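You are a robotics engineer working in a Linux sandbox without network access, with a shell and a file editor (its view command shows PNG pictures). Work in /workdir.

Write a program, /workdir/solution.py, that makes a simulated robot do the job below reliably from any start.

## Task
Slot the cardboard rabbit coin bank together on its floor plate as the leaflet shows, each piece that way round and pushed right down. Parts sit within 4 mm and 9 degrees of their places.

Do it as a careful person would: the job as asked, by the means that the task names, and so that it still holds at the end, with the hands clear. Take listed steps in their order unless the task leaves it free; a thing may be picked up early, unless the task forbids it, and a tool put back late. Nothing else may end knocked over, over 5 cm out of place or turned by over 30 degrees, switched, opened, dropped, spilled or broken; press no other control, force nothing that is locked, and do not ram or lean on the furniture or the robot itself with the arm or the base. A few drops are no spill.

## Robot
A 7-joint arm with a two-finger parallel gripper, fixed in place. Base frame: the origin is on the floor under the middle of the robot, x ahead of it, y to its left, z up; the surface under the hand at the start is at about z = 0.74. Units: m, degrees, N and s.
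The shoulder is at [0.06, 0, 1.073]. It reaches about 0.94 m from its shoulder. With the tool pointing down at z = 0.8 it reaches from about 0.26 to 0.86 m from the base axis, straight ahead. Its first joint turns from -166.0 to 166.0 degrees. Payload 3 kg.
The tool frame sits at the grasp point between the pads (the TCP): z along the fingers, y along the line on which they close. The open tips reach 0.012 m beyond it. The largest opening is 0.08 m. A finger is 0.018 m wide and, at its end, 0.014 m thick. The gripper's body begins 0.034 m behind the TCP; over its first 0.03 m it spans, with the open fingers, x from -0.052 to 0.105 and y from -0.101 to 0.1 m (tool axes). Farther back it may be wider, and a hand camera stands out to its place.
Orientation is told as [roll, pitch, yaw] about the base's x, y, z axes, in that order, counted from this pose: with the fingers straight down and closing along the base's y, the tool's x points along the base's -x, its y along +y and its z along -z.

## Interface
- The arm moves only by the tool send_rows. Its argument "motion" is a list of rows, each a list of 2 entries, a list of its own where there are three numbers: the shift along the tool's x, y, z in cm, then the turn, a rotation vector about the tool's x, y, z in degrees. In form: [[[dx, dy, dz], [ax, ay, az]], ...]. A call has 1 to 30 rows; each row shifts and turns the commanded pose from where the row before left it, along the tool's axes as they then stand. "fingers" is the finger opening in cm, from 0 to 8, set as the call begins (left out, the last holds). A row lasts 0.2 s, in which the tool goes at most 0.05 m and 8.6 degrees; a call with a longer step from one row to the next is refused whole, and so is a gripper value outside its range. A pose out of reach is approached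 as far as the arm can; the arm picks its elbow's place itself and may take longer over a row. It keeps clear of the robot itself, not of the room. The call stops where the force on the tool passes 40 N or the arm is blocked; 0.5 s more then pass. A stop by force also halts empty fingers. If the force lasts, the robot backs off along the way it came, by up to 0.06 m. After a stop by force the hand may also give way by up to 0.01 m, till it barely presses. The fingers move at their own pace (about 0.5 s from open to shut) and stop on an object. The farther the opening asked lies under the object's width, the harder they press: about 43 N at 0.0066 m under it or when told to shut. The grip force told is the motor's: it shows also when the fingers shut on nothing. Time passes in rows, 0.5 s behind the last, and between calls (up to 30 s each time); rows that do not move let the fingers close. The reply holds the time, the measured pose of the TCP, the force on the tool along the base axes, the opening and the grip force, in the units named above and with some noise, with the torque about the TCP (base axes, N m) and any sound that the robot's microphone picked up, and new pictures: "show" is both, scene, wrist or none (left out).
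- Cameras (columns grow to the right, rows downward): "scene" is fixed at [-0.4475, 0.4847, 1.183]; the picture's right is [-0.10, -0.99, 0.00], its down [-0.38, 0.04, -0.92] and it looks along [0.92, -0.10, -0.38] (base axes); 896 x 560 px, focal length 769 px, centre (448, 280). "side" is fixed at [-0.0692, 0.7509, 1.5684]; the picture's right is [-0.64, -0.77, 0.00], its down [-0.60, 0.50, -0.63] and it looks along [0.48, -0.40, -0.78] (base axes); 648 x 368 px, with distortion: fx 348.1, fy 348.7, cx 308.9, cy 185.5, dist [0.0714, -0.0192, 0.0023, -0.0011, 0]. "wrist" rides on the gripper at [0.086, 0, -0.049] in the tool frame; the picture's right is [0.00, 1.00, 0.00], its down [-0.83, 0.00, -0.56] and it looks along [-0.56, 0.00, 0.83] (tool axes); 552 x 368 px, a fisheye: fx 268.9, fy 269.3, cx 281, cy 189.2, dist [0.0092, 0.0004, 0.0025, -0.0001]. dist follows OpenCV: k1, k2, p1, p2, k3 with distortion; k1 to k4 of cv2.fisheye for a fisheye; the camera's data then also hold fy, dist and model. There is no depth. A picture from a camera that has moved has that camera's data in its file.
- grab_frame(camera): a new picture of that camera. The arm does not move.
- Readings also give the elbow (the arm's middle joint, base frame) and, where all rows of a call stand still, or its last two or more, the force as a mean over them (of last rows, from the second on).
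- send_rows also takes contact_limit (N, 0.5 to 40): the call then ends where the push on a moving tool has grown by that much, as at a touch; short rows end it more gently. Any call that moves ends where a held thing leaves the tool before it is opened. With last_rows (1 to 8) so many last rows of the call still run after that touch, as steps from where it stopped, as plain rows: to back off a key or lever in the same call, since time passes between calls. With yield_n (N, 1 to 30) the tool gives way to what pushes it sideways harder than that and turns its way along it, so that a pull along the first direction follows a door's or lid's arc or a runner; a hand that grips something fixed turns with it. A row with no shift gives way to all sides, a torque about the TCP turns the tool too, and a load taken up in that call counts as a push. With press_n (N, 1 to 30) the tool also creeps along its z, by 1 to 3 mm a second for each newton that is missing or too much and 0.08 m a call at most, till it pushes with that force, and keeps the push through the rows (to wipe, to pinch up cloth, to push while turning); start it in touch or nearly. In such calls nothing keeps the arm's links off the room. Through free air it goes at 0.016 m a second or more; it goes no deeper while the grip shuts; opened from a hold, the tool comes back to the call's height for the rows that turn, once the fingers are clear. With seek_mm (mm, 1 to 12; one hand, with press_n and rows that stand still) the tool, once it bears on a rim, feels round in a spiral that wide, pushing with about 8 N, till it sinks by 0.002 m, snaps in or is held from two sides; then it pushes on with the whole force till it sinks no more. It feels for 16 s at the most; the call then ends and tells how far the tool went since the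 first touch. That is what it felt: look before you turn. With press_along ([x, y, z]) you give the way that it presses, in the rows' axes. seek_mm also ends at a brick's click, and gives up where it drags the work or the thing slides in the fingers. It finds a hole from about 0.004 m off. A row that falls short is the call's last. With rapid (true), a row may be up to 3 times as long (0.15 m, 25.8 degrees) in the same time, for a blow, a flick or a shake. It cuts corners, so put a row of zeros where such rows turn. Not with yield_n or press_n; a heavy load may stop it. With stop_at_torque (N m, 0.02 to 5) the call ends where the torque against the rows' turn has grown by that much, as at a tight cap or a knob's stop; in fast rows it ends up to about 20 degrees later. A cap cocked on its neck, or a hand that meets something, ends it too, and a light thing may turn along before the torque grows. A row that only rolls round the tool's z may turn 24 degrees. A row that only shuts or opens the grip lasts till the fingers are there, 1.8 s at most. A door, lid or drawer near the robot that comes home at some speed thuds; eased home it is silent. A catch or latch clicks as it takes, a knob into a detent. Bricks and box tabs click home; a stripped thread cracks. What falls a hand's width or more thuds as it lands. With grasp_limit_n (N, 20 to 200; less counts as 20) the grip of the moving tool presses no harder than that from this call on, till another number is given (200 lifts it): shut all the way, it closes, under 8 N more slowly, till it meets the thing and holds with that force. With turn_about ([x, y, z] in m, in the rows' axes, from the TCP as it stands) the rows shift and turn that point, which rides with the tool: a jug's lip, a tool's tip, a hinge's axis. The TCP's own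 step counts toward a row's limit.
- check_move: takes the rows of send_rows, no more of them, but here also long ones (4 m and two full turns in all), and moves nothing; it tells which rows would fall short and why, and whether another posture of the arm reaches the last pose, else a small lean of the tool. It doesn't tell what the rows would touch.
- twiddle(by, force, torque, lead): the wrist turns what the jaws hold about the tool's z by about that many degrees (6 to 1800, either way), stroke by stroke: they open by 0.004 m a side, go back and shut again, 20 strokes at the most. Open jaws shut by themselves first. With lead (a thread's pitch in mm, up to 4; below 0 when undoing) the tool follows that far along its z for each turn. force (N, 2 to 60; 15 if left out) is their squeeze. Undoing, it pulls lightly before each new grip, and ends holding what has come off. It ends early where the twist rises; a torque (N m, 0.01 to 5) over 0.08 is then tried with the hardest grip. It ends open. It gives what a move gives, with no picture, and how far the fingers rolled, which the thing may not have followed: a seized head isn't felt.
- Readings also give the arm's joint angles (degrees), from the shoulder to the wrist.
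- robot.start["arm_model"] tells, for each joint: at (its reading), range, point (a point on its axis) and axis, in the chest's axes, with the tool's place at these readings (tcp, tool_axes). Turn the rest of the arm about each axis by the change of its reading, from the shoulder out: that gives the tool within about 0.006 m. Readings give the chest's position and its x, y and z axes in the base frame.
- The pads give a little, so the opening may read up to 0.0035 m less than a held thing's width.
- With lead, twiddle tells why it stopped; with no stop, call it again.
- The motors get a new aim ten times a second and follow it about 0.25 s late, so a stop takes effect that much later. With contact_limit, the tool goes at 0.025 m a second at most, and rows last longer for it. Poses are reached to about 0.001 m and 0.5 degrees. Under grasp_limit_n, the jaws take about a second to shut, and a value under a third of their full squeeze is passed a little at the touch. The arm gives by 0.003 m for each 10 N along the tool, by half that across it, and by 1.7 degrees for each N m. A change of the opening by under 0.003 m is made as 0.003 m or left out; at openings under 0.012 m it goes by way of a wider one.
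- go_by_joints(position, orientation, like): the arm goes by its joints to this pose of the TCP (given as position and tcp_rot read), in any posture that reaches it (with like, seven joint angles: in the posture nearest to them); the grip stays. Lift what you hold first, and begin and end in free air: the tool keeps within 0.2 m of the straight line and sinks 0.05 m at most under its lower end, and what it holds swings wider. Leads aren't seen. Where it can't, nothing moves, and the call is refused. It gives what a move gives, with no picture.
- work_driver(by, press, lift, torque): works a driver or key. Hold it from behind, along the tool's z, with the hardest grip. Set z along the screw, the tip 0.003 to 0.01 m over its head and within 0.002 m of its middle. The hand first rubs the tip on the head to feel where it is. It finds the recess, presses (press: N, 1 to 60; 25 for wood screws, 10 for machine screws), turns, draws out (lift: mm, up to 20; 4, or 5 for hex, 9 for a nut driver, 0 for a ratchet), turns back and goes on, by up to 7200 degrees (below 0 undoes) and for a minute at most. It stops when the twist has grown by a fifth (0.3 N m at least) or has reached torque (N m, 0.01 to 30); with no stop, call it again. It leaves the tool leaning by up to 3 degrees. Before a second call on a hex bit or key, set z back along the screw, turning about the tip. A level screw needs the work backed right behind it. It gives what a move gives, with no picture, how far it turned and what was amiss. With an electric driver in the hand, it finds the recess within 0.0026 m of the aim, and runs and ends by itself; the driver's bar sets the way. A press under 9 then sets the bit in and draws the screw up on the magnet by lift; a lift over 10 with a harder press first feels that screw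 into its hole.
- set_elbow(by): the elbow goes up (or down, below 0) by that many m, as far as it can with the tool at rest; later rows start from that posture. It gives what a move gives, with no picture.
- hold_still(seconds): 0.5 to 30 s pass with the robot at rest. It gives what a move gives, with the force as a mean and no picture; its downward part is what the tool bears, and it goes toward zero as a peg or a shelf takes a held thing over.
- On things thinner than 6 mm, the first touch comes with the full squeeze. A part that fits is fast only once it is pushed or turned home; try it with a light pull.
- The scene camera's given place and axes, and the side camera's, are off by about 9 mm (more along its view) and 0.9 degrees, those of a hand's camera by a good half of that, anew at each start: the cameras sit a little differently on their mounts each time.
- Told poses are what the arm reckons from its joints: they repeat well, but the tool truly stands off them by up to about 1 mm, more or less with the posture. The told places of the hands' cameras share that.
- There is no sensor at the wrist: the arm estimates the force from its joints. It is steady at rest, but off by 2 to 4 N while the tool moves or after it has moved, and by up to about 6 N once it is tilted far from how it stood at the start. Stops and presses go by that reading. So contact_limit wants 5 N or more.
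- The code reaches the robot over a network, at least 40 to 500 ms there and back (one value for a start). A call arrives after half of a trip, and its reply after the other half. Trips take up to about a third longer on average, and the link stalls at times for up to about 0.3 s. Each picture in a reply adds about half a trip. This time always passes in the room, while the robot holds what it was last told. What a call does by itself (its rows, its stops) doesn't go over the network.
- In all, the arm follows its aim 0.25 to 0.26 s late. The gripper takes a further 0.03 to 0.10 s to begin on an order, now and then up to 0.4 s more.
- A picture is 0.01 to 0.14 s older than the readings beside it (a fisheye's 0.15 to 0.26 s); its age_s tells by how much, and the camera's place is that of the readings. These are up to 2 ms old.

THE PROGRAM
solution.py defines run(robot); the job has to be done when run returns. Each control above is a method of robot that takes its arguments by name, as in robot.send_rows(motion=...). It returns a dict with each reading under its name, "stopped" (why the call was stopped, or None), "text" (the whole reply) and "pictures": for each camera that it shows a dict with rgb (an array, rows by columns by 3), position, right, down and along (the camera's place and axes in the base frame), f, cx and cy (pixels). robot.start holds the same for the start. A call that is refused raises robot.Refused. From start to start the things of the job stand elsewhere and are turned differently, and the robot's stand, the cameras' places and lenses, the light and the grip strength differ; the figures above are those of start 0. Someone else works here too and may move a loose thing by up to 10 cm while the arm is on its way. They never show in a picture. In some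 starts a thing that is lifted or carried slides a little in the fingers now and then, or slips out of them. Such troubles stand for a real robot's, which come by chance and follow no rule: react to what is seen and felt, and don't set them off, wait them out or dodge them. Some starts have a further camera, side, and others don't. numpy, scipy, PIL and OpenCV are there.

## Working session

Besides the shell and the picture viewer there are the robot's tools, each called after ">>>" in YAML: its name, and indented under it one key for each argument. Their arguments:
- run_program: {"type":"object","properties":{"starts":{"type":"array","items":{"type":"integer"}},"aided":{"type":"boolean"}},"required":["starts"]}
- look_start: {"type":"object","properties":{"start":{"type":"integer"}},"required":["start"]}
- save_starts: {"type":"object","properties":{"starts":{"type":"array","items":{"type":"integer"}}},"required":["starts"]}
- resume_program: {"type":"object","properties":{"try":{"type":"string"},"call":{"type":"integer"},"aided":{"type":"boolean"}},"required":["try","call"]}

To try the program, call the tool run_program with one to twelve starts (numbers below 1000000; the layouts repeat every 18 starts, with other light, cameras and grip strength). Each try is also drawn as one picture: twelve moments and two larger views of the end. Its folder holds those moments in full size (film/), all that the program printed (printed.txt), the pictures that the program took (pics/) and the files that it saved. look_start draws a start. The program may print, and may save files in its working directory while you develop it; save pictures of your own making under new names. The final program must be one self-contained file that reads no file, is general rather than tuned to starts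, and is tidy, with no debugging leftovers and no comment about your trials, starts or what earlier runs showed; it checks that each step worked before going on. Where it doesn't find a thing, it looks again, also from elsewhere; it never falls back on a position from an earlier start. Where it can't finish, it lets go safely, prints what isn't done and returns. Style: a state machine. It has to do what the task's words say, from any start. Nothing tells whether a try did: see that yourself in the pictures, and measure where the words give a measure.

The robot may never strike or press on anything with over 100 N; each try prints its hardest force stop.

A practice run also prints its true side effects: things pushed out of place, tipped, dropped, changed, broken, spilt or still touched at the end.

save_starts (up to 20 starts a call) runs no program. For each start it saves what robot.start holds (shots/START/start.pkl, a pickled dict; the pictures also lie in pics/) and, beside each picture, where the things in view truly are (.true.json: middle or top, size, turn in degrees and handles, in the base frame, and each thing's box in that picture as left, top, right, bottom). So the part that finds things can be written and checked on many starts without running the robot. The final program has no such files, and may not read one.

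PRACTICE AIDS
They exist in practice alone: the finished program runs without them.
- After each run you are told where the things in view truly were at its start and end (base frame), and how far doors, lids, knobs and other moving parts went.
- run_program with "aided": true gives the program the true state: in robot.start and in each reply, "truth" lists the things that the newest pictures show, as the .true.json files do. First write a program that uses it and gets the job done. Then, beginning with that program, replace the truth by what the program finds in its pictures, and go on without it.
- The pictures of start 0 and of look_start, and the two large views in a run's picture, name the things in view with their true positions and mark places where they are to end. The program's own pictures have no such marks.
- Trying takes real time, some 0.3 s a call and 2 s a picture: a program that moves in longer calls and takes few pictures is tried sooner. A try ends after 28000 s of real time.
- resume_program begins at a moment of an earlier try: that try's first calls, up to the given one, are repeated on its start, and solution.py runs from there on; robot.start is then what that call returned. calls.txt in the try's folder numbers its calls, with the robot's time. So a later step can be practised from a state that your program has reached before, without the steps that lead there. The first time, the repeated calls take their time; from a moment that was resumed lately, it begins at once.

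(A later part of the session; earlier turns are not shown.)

```bash
cd /workdir; cat src/a_head.py src/b_parts.py src/c_view.py src/d_arm.py
```

```text
"""Slots the cardboard rabbit coin bank together on its floor plate.

Lengths are in mm and angles in degrees. Poses are 4x4 matrices. The board
frame has its origin on the gridded board under the middle of the floor plate,
x along the board (the rabbit looks toward -x), y away from the robot, z up.
A piece's own frame has its outline in the x-z plane.
"""
from collections import namedtuple
from contextlib import suppress
from copy import copy
from dataclasses import dataclass
from functools import cache
from itertools import islice, product

import cv2
import numpy as np
from scipy import ndimage
from scipy.spatial import ConvexHull, KDTree
from scipy.spatial.transform import Rotation

inv = np.linalg.inv
norm = np.linalg.norm


# ---------------------------------------------------------------- poses

def shift(x=0.0, y=0.0, z=0.0):
    pose = np.eye(4)
    pose[:3, 3] = x, y, z
    return pose


def turn(x=0.0, y=0.0, z=0.0):
    pose = np.eye(4)
    pose[:3, :3] = Rotation.from_rotvec([x, y, z], degrees=True).as_matrix()
    return pose


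def twist(six):
    """The pose of a shift and a rotation vector."""
    return shift(*six[:3]) @ turn(*six[3:6])


def untwist(pose):
    return np.r_[pose[:3, 3], Rotation.from_matrix(pose[:3, :3]).as_rotvec(degrees=True)]


def apply(pose, points):
    return np.asarray(points, float) @ pose[:3, :3].T + pose[:3, 3]


def gap(a, b):
    """How far two poses lie apart: a length and an angle."""
    six = untwist(inv(a) @ b)
    return norm(six[:3]), norm(six[3:])


def unit(vectors):
    return vectors / np.maximum(norm(vectors, axis=-1, keepdims=True), 1e-9)


def solve(misfit, start, spread, scale=np.inf, rounds=5):
    """Robust least squares. Each unknown is drawn toward 0 as far as its `spread` is small."""
    x = np.array(start, float)
    for _ in range(rounds):
        off = misfit(x)
        slope = np.stack([(misfit(x + step) - off) / 1e-3 for step in 1e-3 * np.eye(len(x))], 1)
        weighted = slope.T / (1 + (off / scale) ** 2)
        pull = 1 / np.square(spread, dtype=float) * np.ones(len(x))
        x -= np.linalg.solve(weighted @ slope + np.diag(pull), weighted @ off + pull * x)
    return x


# ---------------------------------------------------------------- the kit

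CARD = 4.0
PLATE_HALF = (88, 65)
PLATE_TOP = 8.0
HOLDER_FLOOR = 2.0
RASTER, RASTER_REACH = 0.5, 130
FLAT = turn(x=-90)


Grip = namedtuple("Grip", "pose span")


def by_faces(x, z, lean=0, heading=0):
    """A grip across the card. The heading tells on which side the hand's camera is."""
    return Grip(shift(x, 0, z) @ turn(y=lean) @ turn(z=heading) @ turn(x=180), CARD)


class Slab:
    """A flat body with an outline."""

    def __init__(self, corners, thickness=CARD):
        self.corners, self.half = np.array(corners, float), thickness / 2
        self.raster = np.zeros((int(2 * RASTER_REACH / RASTER),) * 2, np.uint8)
        cv2.fillPoly(self.raster, [np.int32(16 * (self.corners + RASTER_REACH) / RASTER)], 1, shift=4)
        points, tangents = [], []
        for a, b in zip(self.corners, np.roll(self.corners, -1, 0)):
            count = round(norm(b - a) / 2)
            points += [a + (b - a) * (k + 0.5) / count for k in range(count)]
            tangents += [unit(b - a)] * count
        self.rim = np.insert(points, 1, 0, axis=1)
        self.along = np.insert(tangents, 1, 0, axis=1)
        self.outward = np.cross((0, 1, 0), self.along)
        steps = np.arange(-RASTER_REACH, RASTER_REACH, 6.0)
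        grid = np.array(list(product(steps, [0], steps)))
        self.inside = grid[self.covers(grid)]
        self.ring = (self.rim + 4 * self.outward)[::2]
        self.ring = self.ring[~self.covers(self.ring)]
        self.centre = np.insert(np.argwhere(self.raster).mean(0)[::-1] * RASTER - RASTER_REACH, 1, 0)
        self.skin = np.vstack([points + (0, side * self.half, 0) for points in (self.rim, self.inside) for side in (-1, 1)])

    def covers(self, points):
        """Whether points of the slab's plane lie within its outline."""
        cells = np.clip(np.rint((points[..., ::2] + RASTER_REACH) / RASTER), 0, len(self.raster) - 1).astype(int)
        return self.raster[cells[..., 1], cells[..., 0]] > 0


def block(length, width, height, place):
    """A box that stands on a place, as a slab and its pose."""
    corners = np.array([(-1, -1), (1, -1), (1, 1), (-1, 1)]) * (length / 2, width / 2)
    return Slab(corners, height), place @ shift(z=height / 2) @ FLAT


def cloud(bodies):
    """Points on the skins of bodies, each given as (slab, pose)."""
    return np.vstack([apply(pose, slab.skin) for slab, pose in bodies])


def overlap(slab, pose, bodies):
    """The share of a slab that lies inside other bodies. The holders have slots for upright ones."""
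    inside = np.zeros(len(slab.inside), bool)
    for other, where in bodies:
        if isinstance(other, Kind) or abs(pose[2, 1]) > 0.1:
            points = apply(inv(where) @ pose, slab.inside)
            inside |= other.covers(points) & (abs(points[:, 1]) < other.half + 1)
    return inside.mean()


class Kind(Slab):
    """A shape of the kit, which comes in a holder so high. `entry` is the height over its seat
    from which it may touch others on its way down. `way` leads to there, as shifts and turns
    from the seat along the board's axes. `drop` is how far short of the seat the hand has to stop."""

    def __init__(self, outline, mirrored=False, holder=16, grips=(), entry=0.0, way=None, drop=0.0):
        corners = np.array([pair.split(",") for pair in outline.split()], float)
        super().__init__(np.vstack([corners, corners[::-1] * (-1, 1)]) if mirrored else corners)
        self.mirrored, self.holder, self.grips = mirrored, holder, grips
        self.entry, self.drop = entry, drop
        self.way = way or [(0, 0, entry + 30, 0, 0, 0)]


PLATE = Kind("64,-65 73,-63.2 81,-58 86.2,-50 88,-41 88,41 86.2,50 81,58 73,63.2 64,65", True)
FLANK = Kind(
    """-47,0 -20,0 -20,-5 -17.5,-7.5 17.5,-7.5 20,-5 20,0 45,0 48.3,0.5 51,2 56.5,7.5 60.5,14 63,21 64,29
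    62.9,37 60.3,44 56.3,50.3 52.6,54 52,55.5 52,59 51,62.5 48.8,65 45.5,66 42,66 40.2,63 40.2,33 35.8,33
    35.8,63 34,66 10,66 10,70.5 8,73 -8,73 -10,70.5 -10,66 -34,66 -35.8,63 -35.8,33 -40.2,33 -40.2,63
    -42,66 -45,66 -48.5,65 -51,62.5 -52,59 -52,5 -51.3,2.5 -49.5,0.7""",
    grips=[by_faces(0, 48), by_faces(6, 47, 20), by_faces(20, 54, 40)], entry=7.5)
CHEST = Kind(
    """23,0 24.8,3 24.8,33 29.2,33 29.2,3 31,0 59,0 62,1.5 63,4 63,24 62,26.5 59,28 56,28 54.2,25 54.2,14
    49.8,14 49.8,25 48,28 46,28 46,60 44.5,63 41,64 39.2,61 39.2,51 34.8,51 34.8,61 33,64 31,64 31,68 27,72
    14,72 14,106 12.5,109 10,110 4,110 2.2,107 2.2,95""",
    True, grips=[by_faces(0, 85)], entry=66)
RUMP = Kind(
    """23,0 24.8,3 24.8,33 29.2,33 29.2,3 31,0 39,0 42,1.5 43,4 43,52 42,63 39.3,71.5 35.3,79 29.5,85.7
    22.5,90.7 14.5,94 4,96 2.2,93 2.2,85.3""",
    True, grips=[by_faces(0, 81), by_faces(0, 81, -20), by_faces(-8, 80, -40)], entry=66)
BACK = Kind(
    "10.2,-24.8 10.2,-29 34,-29 35.5,-27.5 35.5,27.5 34,29 10.2,29 10.2,24.8",
    True, holder=10, grips=[Grip(inv(FLAT) @ shift(-22, 0, z) @ turn(y=180), 58) for z in (10, 10.8)],
    way=[(0, 0, 58, 0, 20, 0), (0, 0, 22, 0, 20, 0), (0, -1.5, 20, 0, 0, 0), (0, -1.5, 16, -7, 0, 0),
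         (0, -1.5, 6, -7, 0, 0), (0, 0.8, 6, -7, 0, 0), (0, 0.8, 3, 0, 0, 0)])
TAIL = Kind(
    """-2.2,0 2.2,0 2.2,-19.8 4,-23 7.1,-22.9 8.4,-23.6 9.2,-26.1 11.1,-28.5 13.9,-29.7 16.1,-29.7 18.7,-28.5
    21.1,-30.3 24.9,-31.5 27.7,-30.8 29.7,-28.8 30.6,-26.1 33.9,-26.3 36.9,-25.1 38.9,-22.5 39.4,-19.8
    38.7,-16.8 41.1,-15.1 42.7,-11.3 41.4,-7.1 38.7,-4.9 39.4,-2.3 38.9,0.9 36.9,3.5 33.9,4.7 30.6,4.4
    29.6,7.2 27.4,9.2 24.9,9.7 22.1,9.1 19.4,7.5 15.2,7.5 14.6,9.2 13.6,11.2 11.7,12 -8.1,12 -10.1,11.2
    -11,9.2 -11,-11.5 -10.1,-13.6 -8.1,-14.5 -4,-14.5 -2.2,-11.5""",
    grips=[by_faces(25.5, 7.5, 30, 180)], entry=34)
FOOT = Kind(
    """-2.2,0 2.2,0 2.2,-11 4,-14 10.2,-14 12.5,-6.7 13.9,-0.2 13.7,3.8 12.2,7.3 9.5,10.5 6.2,12.5 2,13.8
    -2,13.8 -7,12.3 -13.5,10 -41,0.1 -44,-1.9 -45.8,-4.7 -45.7,-7.7 -43.8,-10.5 -40.5,-12.5 -36,-13.6
    -31,-14 -4,-14 -2.2,-11""",
    holder=10, grips=[by_faces(-18.5, 13, -25)], entry=28)
PAW = Kind(
    """-2.2,0 2.2,0 2.2,-19 4,-22 7,-21.9 9.3,-20.9 10.6,-19.2 11,-17.2 11,10.3 10.3,12.8 8.8,14.3 6.5,15
    -20,15.6 -21.8,12.6 -21.8,2.8 -26.2,2.8 -26.2,12.6 -28,15.7 -30.5,15.8 -34.5,14.8 -37.7,12.6 -40,9
    -41,4.8 -40.8,0.8 -39.5,-2.7 -37,-5.7 -9.5,-21.3 -7,-21.9 -4,-22 -2.2,-19""",
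    holder=10, grips=[by_faces(-29, 4), by_faces(-30, 10)], entry=35)
CARROT = Kind(
    """-39.2,0 -34.8,0 -34.8,-2.7 -33,-5.7 21.1,-10.5 24.6,-10 27.1,-8.5 28.9,-6.5 32.9,-6.5 34.8,-3.5 34.8,0
    39.2,0 39.2,-4 41,-7 43.6,-8.2 48.1,-9.6 53.6,-10.5 56.3,-10.2 57.7,-8.8 57.3,-7 55.1,-5 52.6,-3.5
    52.3,-2.5 53.1,-1.6 57.1,-0.2 58.7,1.8 57.1,3.9 53.1,5.3 52.3,6.3 52.8,7.3 55.4,8.8 57.5,11 57.9,12.7
    56.6,14 53.6,14.5 48.1,13.5 41.1,11.2 35.1,9.2 31.6,9.1 30.1,10 28.6,13.3 26.6,15.5 24.4,16.8 21.1,17.2
    4.6,14.8 -57.9,5.8 -60.4,4.3 -61.4,1.5 -60.4,-1.3 -57.9,-2.8 -46.9,-3.9 -46,-4.5 -45.9,-5.6 -41,-5.7
    -39.2,-2.7""",
    holder=10, grips=[by_faces(22, 19, 22, 180), by_faces(22, 19, 22)], entry=20, drop=6.5)
MUZZLE = Kind(
    """-2.2,0 2.2,0 2.2,-21.6 4,-24.6 12,-24.6 12,-20.1 13.4,-19.8 14.2,-19.1 18.7,-3.9 20.7,3.1 21.9,11.6
    21.5,16.6 20.5,22.1 18.7,25.6 15.9,29.3 12.4,32.1 9.2,34.1 4.9,36.4 -0.1,37.8 -5.1,38.1 -10,37.1
    -11.8,34.1 -11.8,16.8 -16.2,16.8 -16.2,32.4 -17.9,35.1 -24.1,33.3 -34.1,29.3 -35.9,28.4 -37.8,25.8
    -37.8,9.9 -42.2,9.9 -42.2,22.6 -43.8,25.4 -48.1,24 -52.6,21.8 -55.9,18.8 -58.3,15.1 -59.5,11.1 -59.8,7.1
    -59.3,3.6 -57.9,-0.1 -55.6,-3.4 -52.1,-6.1 -48.1,-8 -31.1,-13.9 -19.6,-18.8 -15.1,-19.1 -13.8,-19.4
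    -12.9,-21.4 -12.9,-35.9 -12.4,-37.6 -11.3,-38.7 -9.6,-39 -4,-39 -2.2,-35.9""",
    holder=20, grips=[by_faces(-15, 15)], entry=54)
FACE = Kind(
    """2.2,0 2.2,-26.4 4,-29.4 8.2,-29.3 16.2,-28.3 23.2,-26.4 30.2,-23.9 35.2,-20.7 38.2,-16.7 39.6,-13.2
    39.9,-10.7 39.2,-7.2 37.7,-4.7 34.2,-1.7 32.2,-0.2 31.7,1.3 31.7,6.3 31.2,11.3 30.2,14.8 28.2,18.8
    25.9,22.8 25.9,32.3 25.2,34.8 23.7,36.7 21.7,37.6 20,37.8 18.2,34.8 18.2,25.7 13.8,25.7 13.8,34.8 12,37.8""",
    True, grips=[by_faces(-17, 17), by_faces(17, 17)], entry=50)
WHISKERS = Kind(
    "2.2,0 2.2,-17 4,-20 29,-19.6 23,-12 36,-8 23,-3 29,4 10,3 8,12",
    True, holder=10, grips=[Grip(shift(z=8) @ turn(z=-90) @ turn(x=180), 58)], entry=37)
EAR = Kind(
    """-2.2,0 2.2,0 2.2,-19 4,-22 7.1,-22 9,-21.4 10,-19.4 10,4.4 13.8,11.2 17.2,20.6 19.4,30.6 20.2,40.6
    19.9,49.4 18.8,56.2 17.2,61.2 14.9,65.6 12.1,68.1 9.1,69 5.9,68.1 2.5,65.6 -0.9,61.2 -3.8,55.6 -6.9,48.1
    -9.4,38.8 -10.5,29.4 -10.6,21.9 -10,10.6 -10,-19.1 -9.1,-21.2 -7.1,-22 -4,-22 -2.2,-19""",
    grips=[by_faces(7, 56)], entry=34)


STOPS = [block(18, 146, 7, shift(x=x)) for x in (-48, 48)] + [block(192, 18, 7, shift(y=y)) for y in (-36, 36)]


def middle(kind, pose):
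    rim = apply(pose, kind.rim)
    return (rim.min(0) + rim.max(0)) / 2


def holder(kind, pose):
    """The holder in which a piece stands along the board, or on which the back lies."""
    size = (44, 40) if kind is BACK else (np.ptp(apply(pose, kind.rim)[:, 0]) + 11, 16)
    return block(*size, kind.holder, shift(*middle(kind, pose)[:2]))


def nearest_twin(kind, pose, reference):
    """Of the poses that a symmetric piece's outline cannot tell apart, the one turned least from a reference."""
    flips = [np.eye(4), turn(z=180), turn(x=180), turn(y=180)][:4 if kind is BACK else 2 if kind.mirrored else 1]
    return min((pose @ flip for flip in flips), key=lambda twin: gap(twin, reference)[1])


@dataclass(eq=False)
class Piece:
    """`seat` is where it belongs, `pose` where it was last seen; it slots into the pieces named in `into`."""
    name: str
    kind: Kind
    seat: np.ndarray
    into: tuple = ()
    pose: np.ndarray = None
    seated: bool = False


def leaflet():
    """The floor plate and the pieces in the order of the leaflet's steps."""
    def at(x, y, z, yaw=0):
        return shift(x, y, PLATE_TOP + z) @ turn(z=yaw)

    flanks = ("far flank", "near flank")
    return [
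        Piece("floor plate", PLATE, at(0, 0, -CARD / 2) @ FLAT, pose=at(0, 0, -CARD / 2) @ FLAT, seated=True),
        Piece("far flank", FLANK, at(0, 27, 0), ("floor plate",)),
        Piece("near flank", FLANK, at(0, -27, 0), ("floor plate",)),
        Piece("chest", CHEST, at(-38, 0, 0, -90), flanks),
        Piece("rump", RUMP, at(38, 0, 0, -90), flanks),
        Piece("back", BACK, at(0, 0, 68, 180) @ FLAT, flanks),
        Piece("tail", TAIL, at(38, 0, 85.3), ("rump",)),
        Piece("far foot", FOOT, at(-38, 52, 14), ("chest",)),
        Piece("near foot", FOOT, at(-38, -52, 14), ("chest",)),
        Piece("far paw", PAW, at(-38, 37, 51), ("chest",)),
        Piece("near paw", PAW, at(-38, -37, 51), ("chest",)),
        Piece("carrot", CARROT, at(-62, 0, 53.8, 90), ("far paw", "near paw")),
        Piece("muzzle", MUZZLE, at(-38, 0, 95), ("chest",)),
        Piece("face", FACE, at(-52, 0, 111.8, -90), ("muzzle",)),
        Piece("whiskers", WHISKERS, at(-78, 0, 104.9, -90), ("muzzle",)),
        Piece("far ear", EAR, at(-52, 16, 137.5), ("face",)),
        Piece("near ear", EAR, at(-52, -16, 137.5), ("face",)),
    ]


# ---------------------------------------------------------------- pictures

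def sample(image, pixels):
    """Values of an image at any array of pixel positions; 0 outside it."""
    flat = pixels.reshape(-1, 2).astype(np.float32)
    padded = np.resize(flat, (len(flat) // 1024 + 1, 1024, 2))
    values = cv2.remap(image, padded, None, cv2.INTER_LINEAR)
    return values.reshape((-1,) + image.shape[2:])[:len(flat)].reshape(pixels.shape[:-1] + image.shape[2:])


def warmth(rgb):
    """High on card, print and wood, low on the green board and the blue table."""
    return np.log((rgb[..., 0] + 6) / (rgb[..., 2] + 6))


class View:
    """A picture. `told` is its camera in the base frame as the robot tells it,
    `pose` the camera in the board frame as far as that is known."""

    def __init__(self, picture, tool, opening, cast=None, told=None):
        self.focal = np.array([picture["f"], picture.get("fy", picture["f"])])
        self.centre = np.array([picture["cx"], picture["cy"]])
        self.fisheye = picture["dist"] if picture.get("model") == "fisheye" else None
        self.told = shift(*1000 * np.array(picture["position"]))
        axes = np.array([picture["right"], picture["down"], picture["along"]]).T
        self.told[:3, :3] = Rotation.from_matrix(axes).as_matrix()
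        self.told = self.told if told is None else told
        self.pose = None
        rgb = picture["rgb"].astype(np.float32) + 4
        self.size = np.array(rgb.shape[1::-1])
        self.fingers = np.zeros(rgb.shape[:2], np.float32)
        for corners in box_corners((finger_boxes if self.fisheye is not None else hand_boxes)(opening) + [-2, 2]):
            pixels = self.project(apply(tool, corners), self.told)
            cv2.fillConvexPoly(self.fingers, cv2.convexHull(np.int32(pixels)), 1)
        self.cast = self.finger_colour(rgb) if cast is None else cast
        glare = rgb[..., 0] > 250
        rgb /= self.cast
        rgb[glare, 0] = np.maximum(rgb[glare, 0], 1.12 * rgb[glare, 2])
        self.rgb = cv2.GaussianBlur(rgb, (0, 0), 0.6)
        self.grey = np.log(self.rgb).mean(2)
        red, green, blue = cv2.split(np.log(cv2.GaussianBlur(rgb, (0, 0), 1.2)))
        self.green = ((green - red > 0.13) & (green - blue > -0.09)).astype(np.float32)
        self.board_warmth = np.median(warmth(self.rgb)[self.green > 0]) + 0.1 if self.green.any() else 0.0

    def finger_colour(self, rgb):
        """The hue that the light and the camera give to the grey fingers."""
        colours = cv2.GaussianBlur(rgb, (0, 0), 1.2)[cv2.erode(self.fingers, np.ones((15, 15))) > 0]
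        colours = colours[colours.sum(1) >= np.median(colours.sum(1))]
        return np.median(colours / colours[:, 1:2], axis=0)

    def behind_fingers(self, pixels):
        return sample(self.fingers, pixels) > 0

    def project(self, points, pose=None):
        local = apply(inv(self.pose if pose is None else pose), points)
        xy, depth = local[..., :2], local[..., 2:]
        if self.fisheye is None:
            return self.centre + self.focal * xy / np.maximum(depth, 1)
        angle = np.arctan2(norm(xy, axis=-1, keepdims=True), depth)
        bent = angle * np.polyval(np.r_[self.fisheye[::-1], 1], angle ** 2)
        return self.centre + self.focal * unit(xy) * bent

    def shows(self, pixels, margin=6):
        inside = ((pixels > margin) & (pixels < self.size - 1 - margin)).all(-1)
        if self.fisheye is None:
            return inside
        return inside & (norm(pixels - self.centre, axis=-1) < 1.03 * self.focal[0])

    def against_board(self, points):
        """Whether points have the board behind them, or the table next to its ends and far edge."""
        eye = self.pose[:3, 3]
        ground = eye[:2] + (points[..., :2] - eye[:2]) * eye[2] / np.maximum(eye[2] - points[..., 2:], 1)
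        return ((ground > (BOARD_X[0] - 40, BOARD_Y[0])) & (ground < (BOARD_X[1] + 40, BOARD_Y[1] + 90))).all(-1)

    def cover(self, bodies):
        """Where the picture shows these bodies, with a small margin."""
        mask = np.zeros_like(self.green)
        for slab, pose in bodies:
            for y in np.linspace(-slab.half, slab.half, int(slab.half) + 1):
                pixels = self.project(apply(pose, slab.rim + (0, y, 0)))
                if self.shows(pixels).any():
                    cv2.fillPoly(mask, [np.int32(pixels.round())], 1)
        return cv2.dilate(mask, np.ones((5, 5)))

    def flatten(self, image, xs, ys, z=0.0):
        """An image laid onto a level plane of the board frame, and where it was in view."""
        pixels = self.project(np.stack(np.broadcast_arrays(xs[None], ys[:, None], z), -1))
        return sample(image, pixels), self.shows(pixels)


# ---------------------------------------------------------------- the board

GRID = 20
BOARD_X, BOARD_Y = (-410, 410), (-205, 115)


def grid_samples():
    xs = np.arange(BOARD_X[0] + 10, BOARD_X[1], GRID)
    ys = np.arange(BOARD_Y[0] + 10, BOARD_Y[1], GRID)
    rows = [(x, y + d, 0, 0, 1, 0) for x in xs for y in ys[:-1] for d in (6, 14)]
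    rows += [(x + d, y, 0, 1, 0, 0) for x in xs[:-1] for y in ys for d in (6, 14)]
    return np.hsplit(np.array(rows, float), 2)


GRID_POINTS, GRID_ALONG = grid_samples()


def peak(profiles, offsets):
    """Place and height of each profile's highest peak; no height at a profile's end."""
    top = profiles.argmax(1)
    inner = np.clip(top, 1, len(offsets) - 2)
    low, mid, high = (profiles[np.arange(len(top)), inner + k] for k in (-1, 0, 1))
    part = 0.5 * (low - high) / np.minimum(low - 2 * mid + high, -1e-6)
    return offsets[inner] + np.clip(part, -1, 1) * (offsets[1] - offsets[0]), mid * (top == inner)


def find_grid_lines(view, reach):
    """Grid points on bare board, the pixels where their lines are seen, and the lines' normals."""
    pixels = view.project(GRID_POINTS)
    along = view.project(GRID_POINTS + GRID_ALONG) - pixels
    normal = unit(along[:, ::-1] * (-1, 1))
    across = abs(((view.project(GRID_POINTS + GRID_ALONG[:, [1, 0, 2]]) - pixels) * normal).sum(1))
    keep = view.shows(pixels) & (across * GRID > 8) & (norm(along, axis=1) * GRID > 6)
    keep &= sample(cv2.erode(view.green, np.ones((7, 7))), pixels) > 0.9
    pixels, along, normal = pixels[keep], along[keep], normal[keep]
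    offsets = np.arange(-reach - 2.5, reach + 2.51, 0.5)
    across = pixels[:, None] + normal[:, None] * offsets[:, None]
    profiles = np.mean([sample(view.grey, across + k * along[:, None]) for k in range(-3, 4)], 0)
    ridge = profiles[:, 5:-5] - (profiles[:, :-10] + profiles[:, 10:]) / 2
    offset, height = peak(ridge, offsets[5:-5])
    seen = height > 0.03
    return GRID_POINTS[keep][seen], (pixels + normal * offset[:, None])[seen], normal[seen], keep.sum()


def fit_grid(view, reaches=(6, 4, 2, 2)):
    """Sets view.pose by the board's grid; tells whether the grid bears that out."""
    start = view.pose
    for reach in reaches:
        points, pixels, normals, tried = find_grid_lines(view, reach)
        if len(points) < 40:
            return False

        def misfit(six):
            return ((view.project(points, start @ twist(six)) - pixels) * normals).sum(1)

        six = solve(misfit, untwist(inv(start) @ view.pose), (20, 20, 20, 3, 3, 3), reach / 5)
        view.pose = start @ twist(six)
    good = (abs(misfit(six)) < 0.5).sum()
    view.note = (int(good), int(tried), round(float(np.median(abs(misfit(six)))), 2))  #DBG
    return good >= max(40, 0.6 * tried)


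def grid_frame(view):
    """Some frame that lies on the board's grid, from the grid's two waves in the flattened picture."""
    steps = np.arange(-512, 512, 2.0)
    xs, ys = view.pose[0, 3] + steps, view.pose[1, 3] + steps
    ridge = view.grey - cv2.GaussianBlur(view.grey, (0, 0), 2.5)
    bare, shown = view.flatten(cv2.erode(view.green, np.ones((9, 9))), xs, ys)
    weight = bare * shown / (1 + (steps[None] ** 2 + steps[:, None] ** 2) / 250 ** 2) ** 2
    if weight.sum() < 300:
        return None
    lines = view.flatten(ridge, xs, ys)[0] * weight
    power = np.fft.fftshift(abs(np.fft.fft2(lines, (2048, 2048)))).astype(np.float32)
    angle, rate = np.meshgrid(np.radians(np.arange(0, 90, 0.25)), np.linspace(0.9, 1.1, 41) / GRID)
    waves = [rate[..., None] * np.stack([np.cos(angle + a), np.sin(angle + a)], -1) for a in (0, np.pi / 2)]
    best = np.prod([sample(power, 1024 + 4096 * wave) for wave in waves], 0).argmax()
    places = np.stack(np.meshgrid(xs, ys), -1)
    origin = (places * weight[..., None]).sum((0, 1)) / weight.sum()
    for wave in (wave.reshape(-1, 2)[best] for wave in waves):
        phase = np.angle((lines * np.exp(2j * np.pi * (places - origin) @ wave)).sum())
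        origin = origin + phase / (2 * np.pi) * wave / (wave @ wave)
    return shift(*origin) @ turn(z=np.degrees(angle.flat[best])) @ shift(y=-GRID_POINTS[-1, 1] % GRID - GRID)


def find_board(view):
    """Sets view.pose from a level guess of any place and heading; tells whether one pose alone fits."""
    frame = grid_frame(view)
    if frame is None:
        return False
    view.pose = inv(frame) @ view.pose
    if not fit_grid(view, (5, 4, 3, 2, 2)):
        return False
    x, y = np.meshgrid(np.arange(-500, 500, 5) + 2.5, np.arange(-295, 205, 5) + 2.5)
    plate = PLATE.covers(np.stack([x, 0 * x, y], -1) * 1.03)
    board = (abs(x) < BOARD_X[1]) & (y > BOARD_Y[0]) & (y < BOARD_Y[1])
    evidence = [(0, view.green, np.where(board, 1, -4)), (0, 1 - view.green, -0.3 * board),
                (PLATE_TOP, view.green, -9 * plate), (PLATE_TOP, 1 - view.green, 1.3 * plate)]
    xs, ys = np.arange(-1000, 1000, 5) + 2.5, np.arange(-795, 705, 5) + 2.5
    cells = np.arange(-25, 26) * GRID
    on_line = shift(y=GRID_POINTS[-1, 1])
    found, options = view.pose, []
    for quarter in range(4):
        view.pose = on_line @ turn(z=90 * quarter) @ inv(on_line) @ found
        if (view.told @ inv(view.pose))[:2, 1] @ view.told[:2, 3] < 0:
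            continue
        score = sum(cv2.matchTemplate(np.multiply(*view.flatten(image, xs, ys, z)), np.float32(weights), cv2.TM_CCORR)
                    for z, image, weights in evidence)[::4, ::4]
        for index in np.argsort(-score, axis=None)[:2]:
            row, column = np.unravel_index(index, score.shape)
            options.append((score[row, column], shift(-cells[column], -cells[row]) @ view.pose))
    options.sort(key=lambda option: -option[0])
    view.pose = options[0][1]
    view.margin = options[0][0] - options[1][0]  #DBG
    return fit_grid(view, (3, 2, 2)) and options[0][0] - options[1][0] > 120


# ---------------------------------------------------------------- the arm

FINGERS_DOWN = turn(y=180)
STILL = [[0, 0, 0], [0, 0, 0]]


HAND = [((-21, 21), (-102, 102), (-72, -34)), ((-31, 31), (-104, 104), (-112, -72)), ((-54, -20), (-25, 25), (-92, -46)),
        ((70, 112), (-18, 18), (-96, -49)), ((20, 80), (-10, 10), (-112, -72)), ((-48, 48), (-48, 48), (-260, -105))]
FINGER = [((-9, 9), (0, 14), (-8, 12)), ((-10, 10), (5, 20), (-16, -8)), ((-11, 11), (8, 27), (-34, -16))]


def finger_boxes(opening):
    """Boxes round the fingers, along the tool's axes."""
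    finger = np.array(FINGER) + np.array([[0], [opening / 2], [0]])
    return np.vstack([finger, np.sort(finger * [[1], [-1], [1]])])


def hand_boxes(opening):
    return np.vstack([HAND, finger_boxes(opening)])


def box_corners(boxes):
    return np.array([list(product(*box)) for box in boxes])


def clearance(tool, opening, points):
    """How far the hand stays from the points; below 0 where one lies inside it."""
    boxes = hand_boxes(opening)
    local = apply(inv(tool), points[norm(points - tool[:3, 3], axis=1) < 270])
    out = abs(local[:, None] - boxes.mean(2)) - np.ptp(boxes, axis=2) / 2
    return np.min(norm(np.maximum(out, 0), axis=2) + np.minimum(out.max(2), 0), initial=50)


class Arm:
    """Moves the tool to poses in the base frame."""

    def __init__(self, robot):
        self.robot = robot
        self.reading = robot.start
        self.aim = self.pose
        model = robot.start["arm_model"]
        chest = shift(*1000 * np.array(robot.start["chest position"]))
        chest[:3, :3] = np.transpose(robot.start["chest axes"])
        self.rest = np.array(model["at"])
        self.limits = np.array(model["range"])
        self.points = apply(chest, 1000 * np.array(model["point"]))
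        self.axes = unit(np.array(model["axis"]) @ chest[:3, :3].T)
        self.rest_pose = self.pose

    @property
    def pose(self):
        pose = shift(*1000 * np.array(self.reading["position"]))
        pose[:3, :3] = Rotation.from_euler("xyz", self.reading["tcp_rot"], degrees=True).as_matrix()
        return pose @ FINGERS_DOWN

    @property
    def opening(self):
        return 1000 * self.reading["gripper_width"]

    def forward(self, joints):
        pose = np.eye(4)
        for point, axis, angle in zip(self.points, self.axes, joints - self.rest):
            pose = pose @ shift(*point) @ turn(*angle * axis) @ shift(*-point)
        return pose @ self.rest_pose

    def split(self, pose):
        """A pose's yaw, on the branch that the last joint can reach, and the tilt that is left."""
        x, y, z, w = Rotation.from_matrix((pose @ FINGERS_DOWN)[:3, :3]).as_quat()
        middle = self.bearing(pose) - self.limits[6].mean()
        yaw = (2 * np.degrees(np.arctan2(z, w)) - middle + 180) % 360 - 180 + middle
        return yaw, untwist(turn(z=-yaw) @ pose @ FINGERS_DOWN)[3:]

    def bearing(self, pose):
        x, y, _ = pose[:3, 3] - self.points[1]
        return np.degrees(np.arctan2(y, x))

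    def posture(self, pose):
        """Joint angles for a pose with the elbow up, and how far they stay from limits and full stretch."""
        bearing = self.bearing(pose)
        easy = np.array([bearing, 20, 0, 100, 0, 60, bearing - self.split(pose)[0]])

        def misfit(change):
            return untwist(inv(pose) @ self.forward(easy + change)) * (1, 1, 1, 5, 5, 5)

        change = np.zeros(7)
        for spread in (0.1, 0.3, 1, 3):
            change = solve(misfit, change, spread * np.array([3, 3, 1, 3, 3, 3, 3]), rounds=3)
        joints = easy + change
        room = min((joints - self.limits[:, 0]).min(), (self.limits[:, 1] - joints).min(), joints[3] - 42)
        return joints, room if norm(misfit(change)) < 2 else -90

    def row_to(self, pose):
        """The row that leads the aim to a pose, rounded as the robot takes it."""
        six = untwist(inv(self.aim) @ pose)
        step, swing = (six[:3] / 10).round(2), six[3:].round(2)
        self.aim = self.aim @ shift(*10 * step) @ turn(*swing)
        return [step.tolist(), swing.tolist()]

    def rows_to(self, goal, step):
        origin = self.aim
        (yaw0, tilt0), (yaw1, tilt1) = self.split(origin), self.split(goal)
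        way = goal[:3, 3] - origin[:3, 3]
        swing = np.hypot(yaw1 - yaw0, norm(tilt1 - tilt0))
        count = int(np.ceil(max(norm(way) / step, swing / 7.5) - 0.02))
        return [self.row_to(shift(*origin[:3, 3] + part * way) @ turn(z=yaw0 + part * (yaw1 - yaw0))
                            @ turn(*tilt0 + part * (tilt1 - tilt0)) @ FINGERS_DOWN)
                for part in np.arange(1, count + 1) / max(count, 1)]

    def move(self, *legs, show="none", **options):
        """Goes straight from pose to pose, each leg given as (pose, mm a row); tells why it ended early, if it did."""
        rows = [row for goal, step in legs for row in self.rows_to(goal, step)]
        if show != "none":
            rows += [STILL] * 3
        calls = [rows[first:first + 30] for first in range(0, len(rows), 30)] or [[STILL]]
        for call in calls:
            self.reading = self.robot.send_rows(motion=call, show=show if call is calls[-1] else "none", **options)
            why = self.reading["stopped"] or ("out of reach" in self.reading["text"] and "out of reach")
            if why:
                self.aim = self.pose
                return why
        if show != "none":
            self.aim = self.pose
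        return None

    def unwind(self):
        """Brings the elbow back up where it has wandered; needs free air round the hand."""
        joints = self.posture(self.aim)[0]
        orientation = Rotation.from_matrix((self.aim @ FINGERS_DOWN)[:3, :3]).as_euler("xyz", degrees=True)
        with suppress(self.robot.Refused):
            self.reading = self.robot.go_by_joints(position=(self.aim[:3, 3] / 1000).tolist(),
                                                   orientation=orientation.tolist(), like=joints.tolist())
```

```bash
cd /workdir; sed -n 1,420p src/g_job.py
```

```text
# ---------------------------------------------------------------- the job

FAST, SLOW, CREEP = 45, 8, 2
BOARD_HEIGHT = 747
EASY_REACH, MOST_DRAWN = 645, 43
PROBES = [(0, 0), (0, 0.7), (0, -0.7), (1.2, 0), (-1.2, 0), (0, 1.4), (0, -1.4)]
MOST_SETBACKS, MOST_GRASPS, MOST_MEASURES = 8, 10, 2


class Surprise(Exception):
    """Something did not go as planned; the job goes on by way of the state `recover`."""


def raised(pose, height):
    return shift(z=max(height - pose[2, 3], 0)) @ pose


def displaced(pose, six):
    """A pose shifted, and turned about its own origin, along the board's axes."""
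    return shift(*pose[:3, 3]) @ twist(six) @ shift(*-pose[:3, 3]) @ pose


class Job:
    """The state machine. Each state is a method that returns the next one."""

    def __init__(self, robot):
        self.arm = Arm(robot)
        self.pieces, self.fixtures = leaflet(), list(STOPS)
        self.start_view = View(robot.start["pictures"]["wrist"], self.arm.pose, self.arm.opening)
        self.camera = inv(self.arm.pose) @ self.start_view.told
        self.mount = np.eye(4)
        self.board = self.scene = self.piece = self.grip = self.hold = self.held = self.aside = None
        self.spots, self.hints = [], []
        self.drawn = self.felt = 0.0
        self.slid = False
        self.setbacks = self.grasps = self.measures = 0
        self.resume = self.locate

    def run(self):
        state = self.locate
        while state:
            self.enter(state)  #DBG
            try:
                state = state()
            except (Surprise, self.arm.robot.Refused) as surprise:
                print(f"{state.__name__}, {self.piece.name if self.piece else 'board'}: {str(surprise)[:60]}")
                self.setbacks += 1
                state = self.recover if self.setbacks <= MOST_SETBACKS else self.leave
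        undone = [piece.name for piece in self.pieces if not piece.seated]
        print("Not done: " + ", ".join(undone) if undone else "The rabbit is put together.")

    # ------------------------------------------------------------ moving

    @property
    def here(self):
        return inv(self.board) @ self.arm.pose

    @property
    def aim(self):
        return inv(self.board) @ self.arm.aim

    @property
    def holding(self):
        if self.hold is None:
            return False
        least, most = (-3.6, 1.5) if self.grip.span == CARD else (-7, 4)
        return least < self.arm.opening - self.grip.span < most

    def bodies(self, but=None):
        return self.fixtures + [(piece.kind, piece.pose) for piece in self.pieces
                                if piece.pose is not None and piece is not but]

    def room(self, *tools):
        return min(self.arm.posture(self.board @ tool)[1] for tool in tools)

    def reachable(self, tools):
        return max(tools, key=lambda tool: min(self.room(tool), 8))

    def feel(self, *legs, **options):
        """A move that may end early; tells why it did."""
        return self.arm.move(*[(self.board @ pose, step) for pose, step in legs], **options)

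    def go(self, *legs, **options):
        why = self.feel(*legs, **options)
        if why:
            raise Surprise(why)

    def clear_height(self, start, goal):
        """How high the tool has to be to pass over all that stands near its way."""
        way = np.linspace(start[:2, 3], goal[:2, 3], 12)
        top = 115 if any(piece.pose is None for piece in self.pieces) else 40
        for slab, pose in self.bodies(self.piece if self.hold is not None else None):
            rim = apply(pose, slab.rim)
            if norm(rim[::8, None, :2] - way, axis=2).min() < 140:
                top = max(top, rim[:, 2].max())
        hanging = max(tool[2, 3] - lowest(tool, self.arm.opening) for tool in (start, goal))
        if self.hold is not None:
            hanging = max(hanging, *(tool[2, 3] - apply(tool @ self.hold, self.piece.kind.rim)[:, 2].min() + 12
                                     for tool in (start, goal)))
        return top + hanging + 22

    def way_to(self, goal):
        height = self.clear_height(self.aim, goal)
        return [(raised(self.aim, height), FAST), (raised(goal, height), FAST), (goal, 30)]

    def mind_elbow(self):
        if abs(self.arm.reading["joint angles"][2]) > 40:
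            self.feel((raised(self.aim, self.clear_height(self.aim, self.aim) + 50), FAST))
            self.arm.unwind()

    # ------------------------------------------------------------ looking

    def picture(self, *legs, **options):
        self.go(*legs, show="wrist", **options)
        view = View(self.arm.reading["pictures"]["wrist"], self.arm.pose, self.arm.opening, self.start_view.cast)
        view.pose = inv(self.board) @ view.told @ self.mount
        return view

    def scene_picture(self, *legs):
        self.go(*legs, show="scene")
        view = View(self.arm.reading["pictures"]["scene"], self.arm.pose, self.arm.opening, 1, self.scene and self.scene.told)
        view.pose = inv(self.board) @ view.told
        return view

    def look(self, *legs, **options):
        """Moves, takes a picture and sets the board's place by it; a change has to show twice."""
        view = self.picture(*legs, **options)
        for _ in range(3):
            expected = view.pose
            if fit_grid(view):
                self.board = view.told @ self.mount @ inv(view.pose)
                if gap(expected, view.pose)[0] < 3:
                    return view
            view = self.picture()
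        raise Surprise("the board is not where it was")

    def look_from(self, eyes, **options):
        return [self.look(*self.way_to(eye), **options) for eye in eyes]

    def eye(self, place, heading, target=None):
        """The tool's pose with the camera at a place; with a target, leaned most of the way toward it."""
        pose = upright(heading)
        if target is not None:
            axis = np.cross((pose @ self.camera)[:3, 2], unit(np.subtract(target, place)))
            pose = turn(*np.degrees(axis) * 0.8) @ pose
        pose = shift(*place - (pose @ self.camera @ self.mount)[:3, 3]) @ pose
        return raised(pose, self.clear_height(pose, pose))

    def eyes_round(self, centre, out, up):
        """Tool poses in a ring round a point, as far as the arm and the leaflet allow."""
        eyes = [self.eye(centre + apply(turn(z=heading), (out, 0, up)), heading, centre)
                for heading in range(-210, 121, 30)]
        return [eye for eye in eyes if (eye @ self.camera)[1, 3] < BOARD_Y[1] + 25 and self.room(eye) > 8]

    def eyes_on(self, piece, count):
        """The tool poses that show most of a piece."""
        centre = middle(piece.kind, piece.pose)

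        def shown(eye):
            view = copy(self.start_view)
            view.pose = eye @ self.camera
            tangents = silhouette(view, piece.kind, piece.pose, self.bodies(piece))[2]
            return norm(tangents, axis=1).sum() * abs(unit(view.pose[:3, 3] - centre) @ piece.pose[:3, 1])

        return sorted(self.eyes_round(centre, 150, 130), key=shown, reverse=True)[:count]

    def overview(self, tool):
        view = self.picture(*self.way_to(tool))
        return view if find_board(view) else None

    def find_again(self):
        for x, y, z in ((0, -150, 230), (0, -150, 330), (150, -200, 330), (-150, -200, 330)):
            tool = shift(x, y, z) @ upright(-90)
            view = self.overview(raised(tool, self.clear_height(tool, tool)))
            if view:
                self.board = view.told @ self.mount @ inv(view.pose)
                return
        raise Surprise("the board is not in sight")

    # ------------------------------------------------------------ the board and the kit

    def first_views(self):
        if not self.setbacks:
            self.start_view.pose = inv(self.board) @ self.start_view.told
            yield self.start_view
        for bearing in self.arm.bearing(self.arm.pose) + np.array([0, -25, -50, 15, -75]):
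            yield self.picture((turn(z=bearing) @ shift(450, 0, 330) @ upright(180), FAST))

    def locate(self):
        """Finds the board, in the first picture or else from places over the table."""
        self.board = shift(z=BOARD_HEIGHT)
        view = next(filter(find_board, self.first_views()), None)
        if view is None:
            raise Surprise("the board is not in sight")
        self.board = view.told @ inv(view.pose)
        return self.calibrate

    def calibrate(self):
        """Finds how the camera sits on the hand. Views between which only the wrist rolls count most."""
        spot = shift(0, -100, 175 + 15 * self.setbacks)
        stands = [(spot @ upright(heading), 1) for heading in (-180, -90, 0)]
        for leans in ((-22, -17, -12), (28, 22, 16)):
            tools = [spot @ shift(y=2.5 * lean) @ turn(x=lean) @ upright(-90) for lean in leans]
            stands.append((self.reachable(tools), 0.4))
        views = [(self.overview(tool), weight) for tool, weight in stands]
        if not all(view for view, _ in views):
            raise Surprise("the board is not in sight")

        def misfit(x):
            return np.concatenate([
                untwist(inv(self.board @ twist(x[6:]) @ view.pose) @ view.told @ twist(x[:6]))
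                * (1, 1, 1, 5, 5, 5) * weight for view, weight in views])

        x = solve(misfit, np.zeros(12), 100)
        if abs(misfit(x)).max() > 2:
            raise Surprise("the views disagree")
        self.mount, self.board = twist(x[:6]), self.board @ twist(x[6:])
        return self.draw_nearer

    def slide_board(self, edge, by):
        """Slides the board along its y, with the corners of both fingertips behind an edge."""
        way = np.sign(by)
        touch = edge @ upright(-90) @ shift(9 * way, 0, -12)
        behind = shift(y=-7 * way) @ touch
        self.look(*self.way_to(shift(z=30) @ behind), fingers=8)
        before = self.board
        self.go((behind, 4), contact_limit=10)
        self.feel((shift(y=by + 2.5 * way) @ touch, CREEP))
        off = shift(y=-7 * way) @ self.aim
        self.go((off, SLOW), (shift(z=30) @ off, SLOW))
        self.find_again()
        self.drawn += (inv(self.board) @ before)[1, 3]

    def draw_nearer(self):
        """Draws the board closer, by the plate's far stops, if its last row is at the arm's full stretch."""
        self.resume = self.draw_nearer
        for _ in range(3):
            too_far = -apply(inv(self.board), self.arm.points[1])[1] - EASY_REACH
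            by = min(too_far, MOST_DRAWN - self.drawn)
            if by > 5:
                self.slide_board(shift(0, PLATE_HALF[1] + 8, 2.5), -by)
        return self.survey

    def survey(self):
        """Finds the pieces from four places over each half of the board, and from others if need be."""
        self.resume = self.survey
        views = []
        for x in (240, 170):
            for side, heading in ((1, 180), (-1, 0)):
                stands = [[((side * (x - 120), y, 250), heading) for y in (70, 40, 10, -20, -50)],
                          [((side * x, y, 300), -90, (side * x, y + 10, 0)) for y in (-60, -100, -140)],
                          [((side * x, y, 230), -90, (side * x, 40, 50)) for y in (-130, -160, -190)],
                          [((side * x, y, 200), -90, (side * x, -110, 20)) for y in (-290, -260, -230)]]
                eyes = [self.reachable([self.eye(*stand) for stand in options]) for options in stands[::side]]
                views += self.look_from([eye for eye in eyes if self.room(eye) > 3], fingers=8)
            self.fixtures += find_kit(views, [piece for piece in self.missing if piece.kind is not BACK], self.bodies())
            for piece in self.missing:
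                if piece.kind is BACK:
                    self.find_back(piece, views)
            if not self.missing:
                break
        for first, second in zip(self.pieces, self.pieces[1:]):
            if first.kind is second.kind and self.distance(first) > self.distance(second):
                first.pose, second.pose = second.pose, first.pose
        self.scene = self.scene_picture(*self.way_to(shift(0, -150, 330) @ upright(-90)))
        register(self.scene, self.bodies())
        self.scene.told = self.board @ self.scene.pose
        return self.choose

    def distance(self, piece):
        return np.inf if piece.pose is None else norm((self.board @ piece.pose)[:2, 3] - self.arm.points[1, :2])

    @property
    def missing(self):
        return [piece for piece in self.pieces if piece.pose is None]

    def find_back(self, piece, views):
        pose = find_loose(views, BACK, self.bodies(), (BOARD_X[0], BOARD_Y[0], 0), (BOARD_X[1], BOARD_Y[1], 40))
        if pose is not None:
            piece.pose = nearest_twin(BACK, pose, FLAT)
            self.fixtures.append(holder(BACK, pose))

    # ------------------------------------------------------------ one piece

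    def choose(self):
        self.piece = next((piece for piece in self.pieces if not piece.seated), None)
        self.setbacks = self.grasps = 0
        if self.piece is None:
            return self.push_back
        self.resume = self.miss
        self.mind_elbow()
        return self.miss if self.piece.pose is None else self.inspect

    def inspect(self):
        """Takes a close look at the piece in its holder."""
        piece = self.piece
        views = self.look_from(self.eyes_on(piece, 1), fingers=wide(piece.kind.grips[0]) / 10)
        pose, share = fit_outline(views, piece.kind, piece.pose, LYING if piece.kind is BACK else STANDING,
                                  self.bodies(piece))
        self.note("inspect", piece.pose, pose, share)  #DBG
        if share < 0.35:
            raise Surprise("not where it was")
        piece.pose = pose
        return self.plan

    def fits(self, world, margin, *stops):
        """Whether the open hand can come to each stop, given as (the piece's pose, grip), and rise from there."""
        tools = [(pose @ grip.pose, wide(grip)) for pose, grip in stops]
        ways = [(shift(z=up) @ tool @ shift(z=-back), opening) for back, up in ((0, 0), (40, 0), (0, 25), (15, 0), (40, 40))
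                for tool, opening in tools]
        return (all(tilt(tool) < MOST_TILT and lowest(tool, opening) > 0.3 for tool, opening in tools)
                and all(clearance(tool, opening, world) > margin for tool, opening in ways)
                and all(self.room(tool) > 1 for tool, _ in ways[:2 * len(stops)]))

    def plan(self):
        """Picks a grip that leads to the seat, or else one with which the piece can be stood aside."""
        piece, kind = self.piece, self.piece.kind
        self.grasps += 1
        if self.grasps > MOST_GRASPS:
            return self.push_back
        world = cloud(self.bodies(piece))
        usual = [grip for grip in kind.grips if self.fits(world, -1, (piece.pose, grip))]
        if usual:
            self.aside, self.grip = None, max(usual, key=lambda grip: min(8, self.room(
                shift(z=60) @ piece.pose @ grip.pose, piece.pose @ grip.pose, piece.seat @ grip.pose)))
            return self.grasp
        ways = regrips(kind)
        takes = cache(lambda index: self.fits(world, 1, (piece.pose, ways.grips[index])))
        for index, stance in islice((way for way in ways.from_pose(piece.pose) if takes(way[0])), 60):
            self.grip, self.aside = ways.grips[index], self.free_place(ways.grips[index], stance, world)
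            if self.aside is not None:
                return self.grasp
        raise Surprise("no grip fits")

    def free_place(self, grip, stance, world):
        """Where on the bare board a grip can leave the piece in a stance for the next one to take it, or None."""
        kind, ways = self.piece.kind, regrips(self.piece.kind)
        pose, onward = ways.stances[stance], ways.onward[stance]
        short = shift(z=max(1.5 - lowest(pose @ grip.pose, wide(grip)), 0))
        radius = norm(apply(pose, kind.rim)[:, :2], axis=1).max()
        for x, y in product((0, -50, 50), (BOARD_Y[0] + radius + 8, -125)):
            if norm(world[:, :2] - (x, y), axis=1).min() < min(radius + 10, 50):
                continue
            for yaw in range(0, 360, 30):
                place = shift(x, y) @ turn(z=yaw) @ pose
                if self.fits(world, 4, (short @ place, grip), (place, onward)):
                    ways.effort[stance] += 40
                    return short @ place
        return None

    def grasp(self):
        piece, grip = self.piece, self.grip
        tool = piece.pose @ grip.pose
        between = apply(inv(grip.pose), piece.kind.rim)
        above = tool @ shift(z=min(between[abs(between[:, 0]) < 20, 2].min() - 20, -20))
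        self.look(*self.way_to(above), fingers=wide(grip) / 10)
        self.go((tool, 5), contact_limit=10)
        for _ in range(3):
            if not self.feel(fingers=0, grasp_limit_n=200 if grip.span == CARD else 20):
                break
            self.go(fingers=wide(grip) / 10)
            self.go((tool, 5), contact_limit=10)
        off = untwist(inv(self.here) @ tool)
        self.hold = twist(off * (1, 0, 1, 0, 1, 0)) @ inv(grip.pose)
        if not self.holding:
            raise Surprise("not in the fingers")
        self.held, self.measures = self.picture(), 0
        return self.carry if self.aside is None else self.stand_aside

    def place(self):
        """The piece's seat as the pieces that it slots into really stand."""
        piece, planned, real = self.piece, [], []
        for other in self.pieces:
            if other.name in piece.into:
                foot = apply(other.seat, apply(inv(other.seat), piece.seat[:3, 3]) * (1, 0, 1))
                joint = [foot, foot + (0, 0, piece.kind.entry)]
                planned += list(apply(inv(piece.seat), joint))
                real += list(apply(other.pose @ inv(other.seat), joint))
        six = solve(lambda six: (apply(piece.seat @ twist(six), planned) - real).ravel(), np.zeros(6), 20, rounds=2)
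        return piece.seat @ twist(six)

    def carry_to(self, pose):
        """Lifts the piece out of where it is and takes it to a pose; tells whether it has moved in the fingers."""
        lifted = shift(z=25) @ self.aim
        goal = pose @ inv(self.hold)
        clear = self.clear_height(self.aim, goal)
        view = self.look((lifted, SLOW), (raised(lifted, clear), FAST), (raised(goal, clear), FAST), (goal, 25))
        if not self.holding:
            raise Surprise("it left the fingers")
        alike = likeness(self.held, view, self.camera @ self.mount, self.piece.kind, self.hold)
        self.note("alike", self.hold, self.hold, alike)  #DBG
        return alike < 0.6

    def carry(self):
        """Takes the piece over its seat. One that is gripped far from its middle swings when it slides."""
        self.slid = self.carry_to(displaced(self.place(), self.piece.kind.way[0]))
        swings = self.grip.span == CARD and abs((self.piece.kind.centre - inv(self.hold)[:3, 3])[0]) > 10
        return self.measure if self.slid and swings and self.measures < MOST_MEASURES else self.insert

    def showing(self):
        """Two tool poses, half a turn apart, in which the fixed camera sees the held piece against the bare board."""
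        view, options = self.scene, []
        view.pose = inv(self.board) @ view.told
        cover = view.cover(self.bodies(self.piece))
        ball = np.array(list(product(range(-45, 46, 15), range(-45, 46, 15), range(-75, 1, 15))))
        for x, y in product(range(-350, 351, 50), range(-200, 0, 45)):
            spot = shift(x, y) @ upright(0)
            for height in self.clear_height(spot, spot) + np.array([10, 50]):
                away, points = (x, y, height) - view.pose[:3, 3], ball + (x, y, height)
                pixels = view.project(points)
                flaw = sample(cover, pixels).mean() + 0.5 * (~view.against_board(points)).mean() + norm(away) / 2000
                bearing = np.degrees(np.arctan2(away[1], away[0]))
                options += [(flaw, [shift(x, y, height) @ upright(bearing + askew + half) for half in (0, 180)])
                            for askew in (70, 110) if view.shows(pixels).all()]
        options.sort(key=lambda option: option[0])
        return next((tools for _, tools in options if self.room(*tools) > 8), [])

    def measure(self):
```

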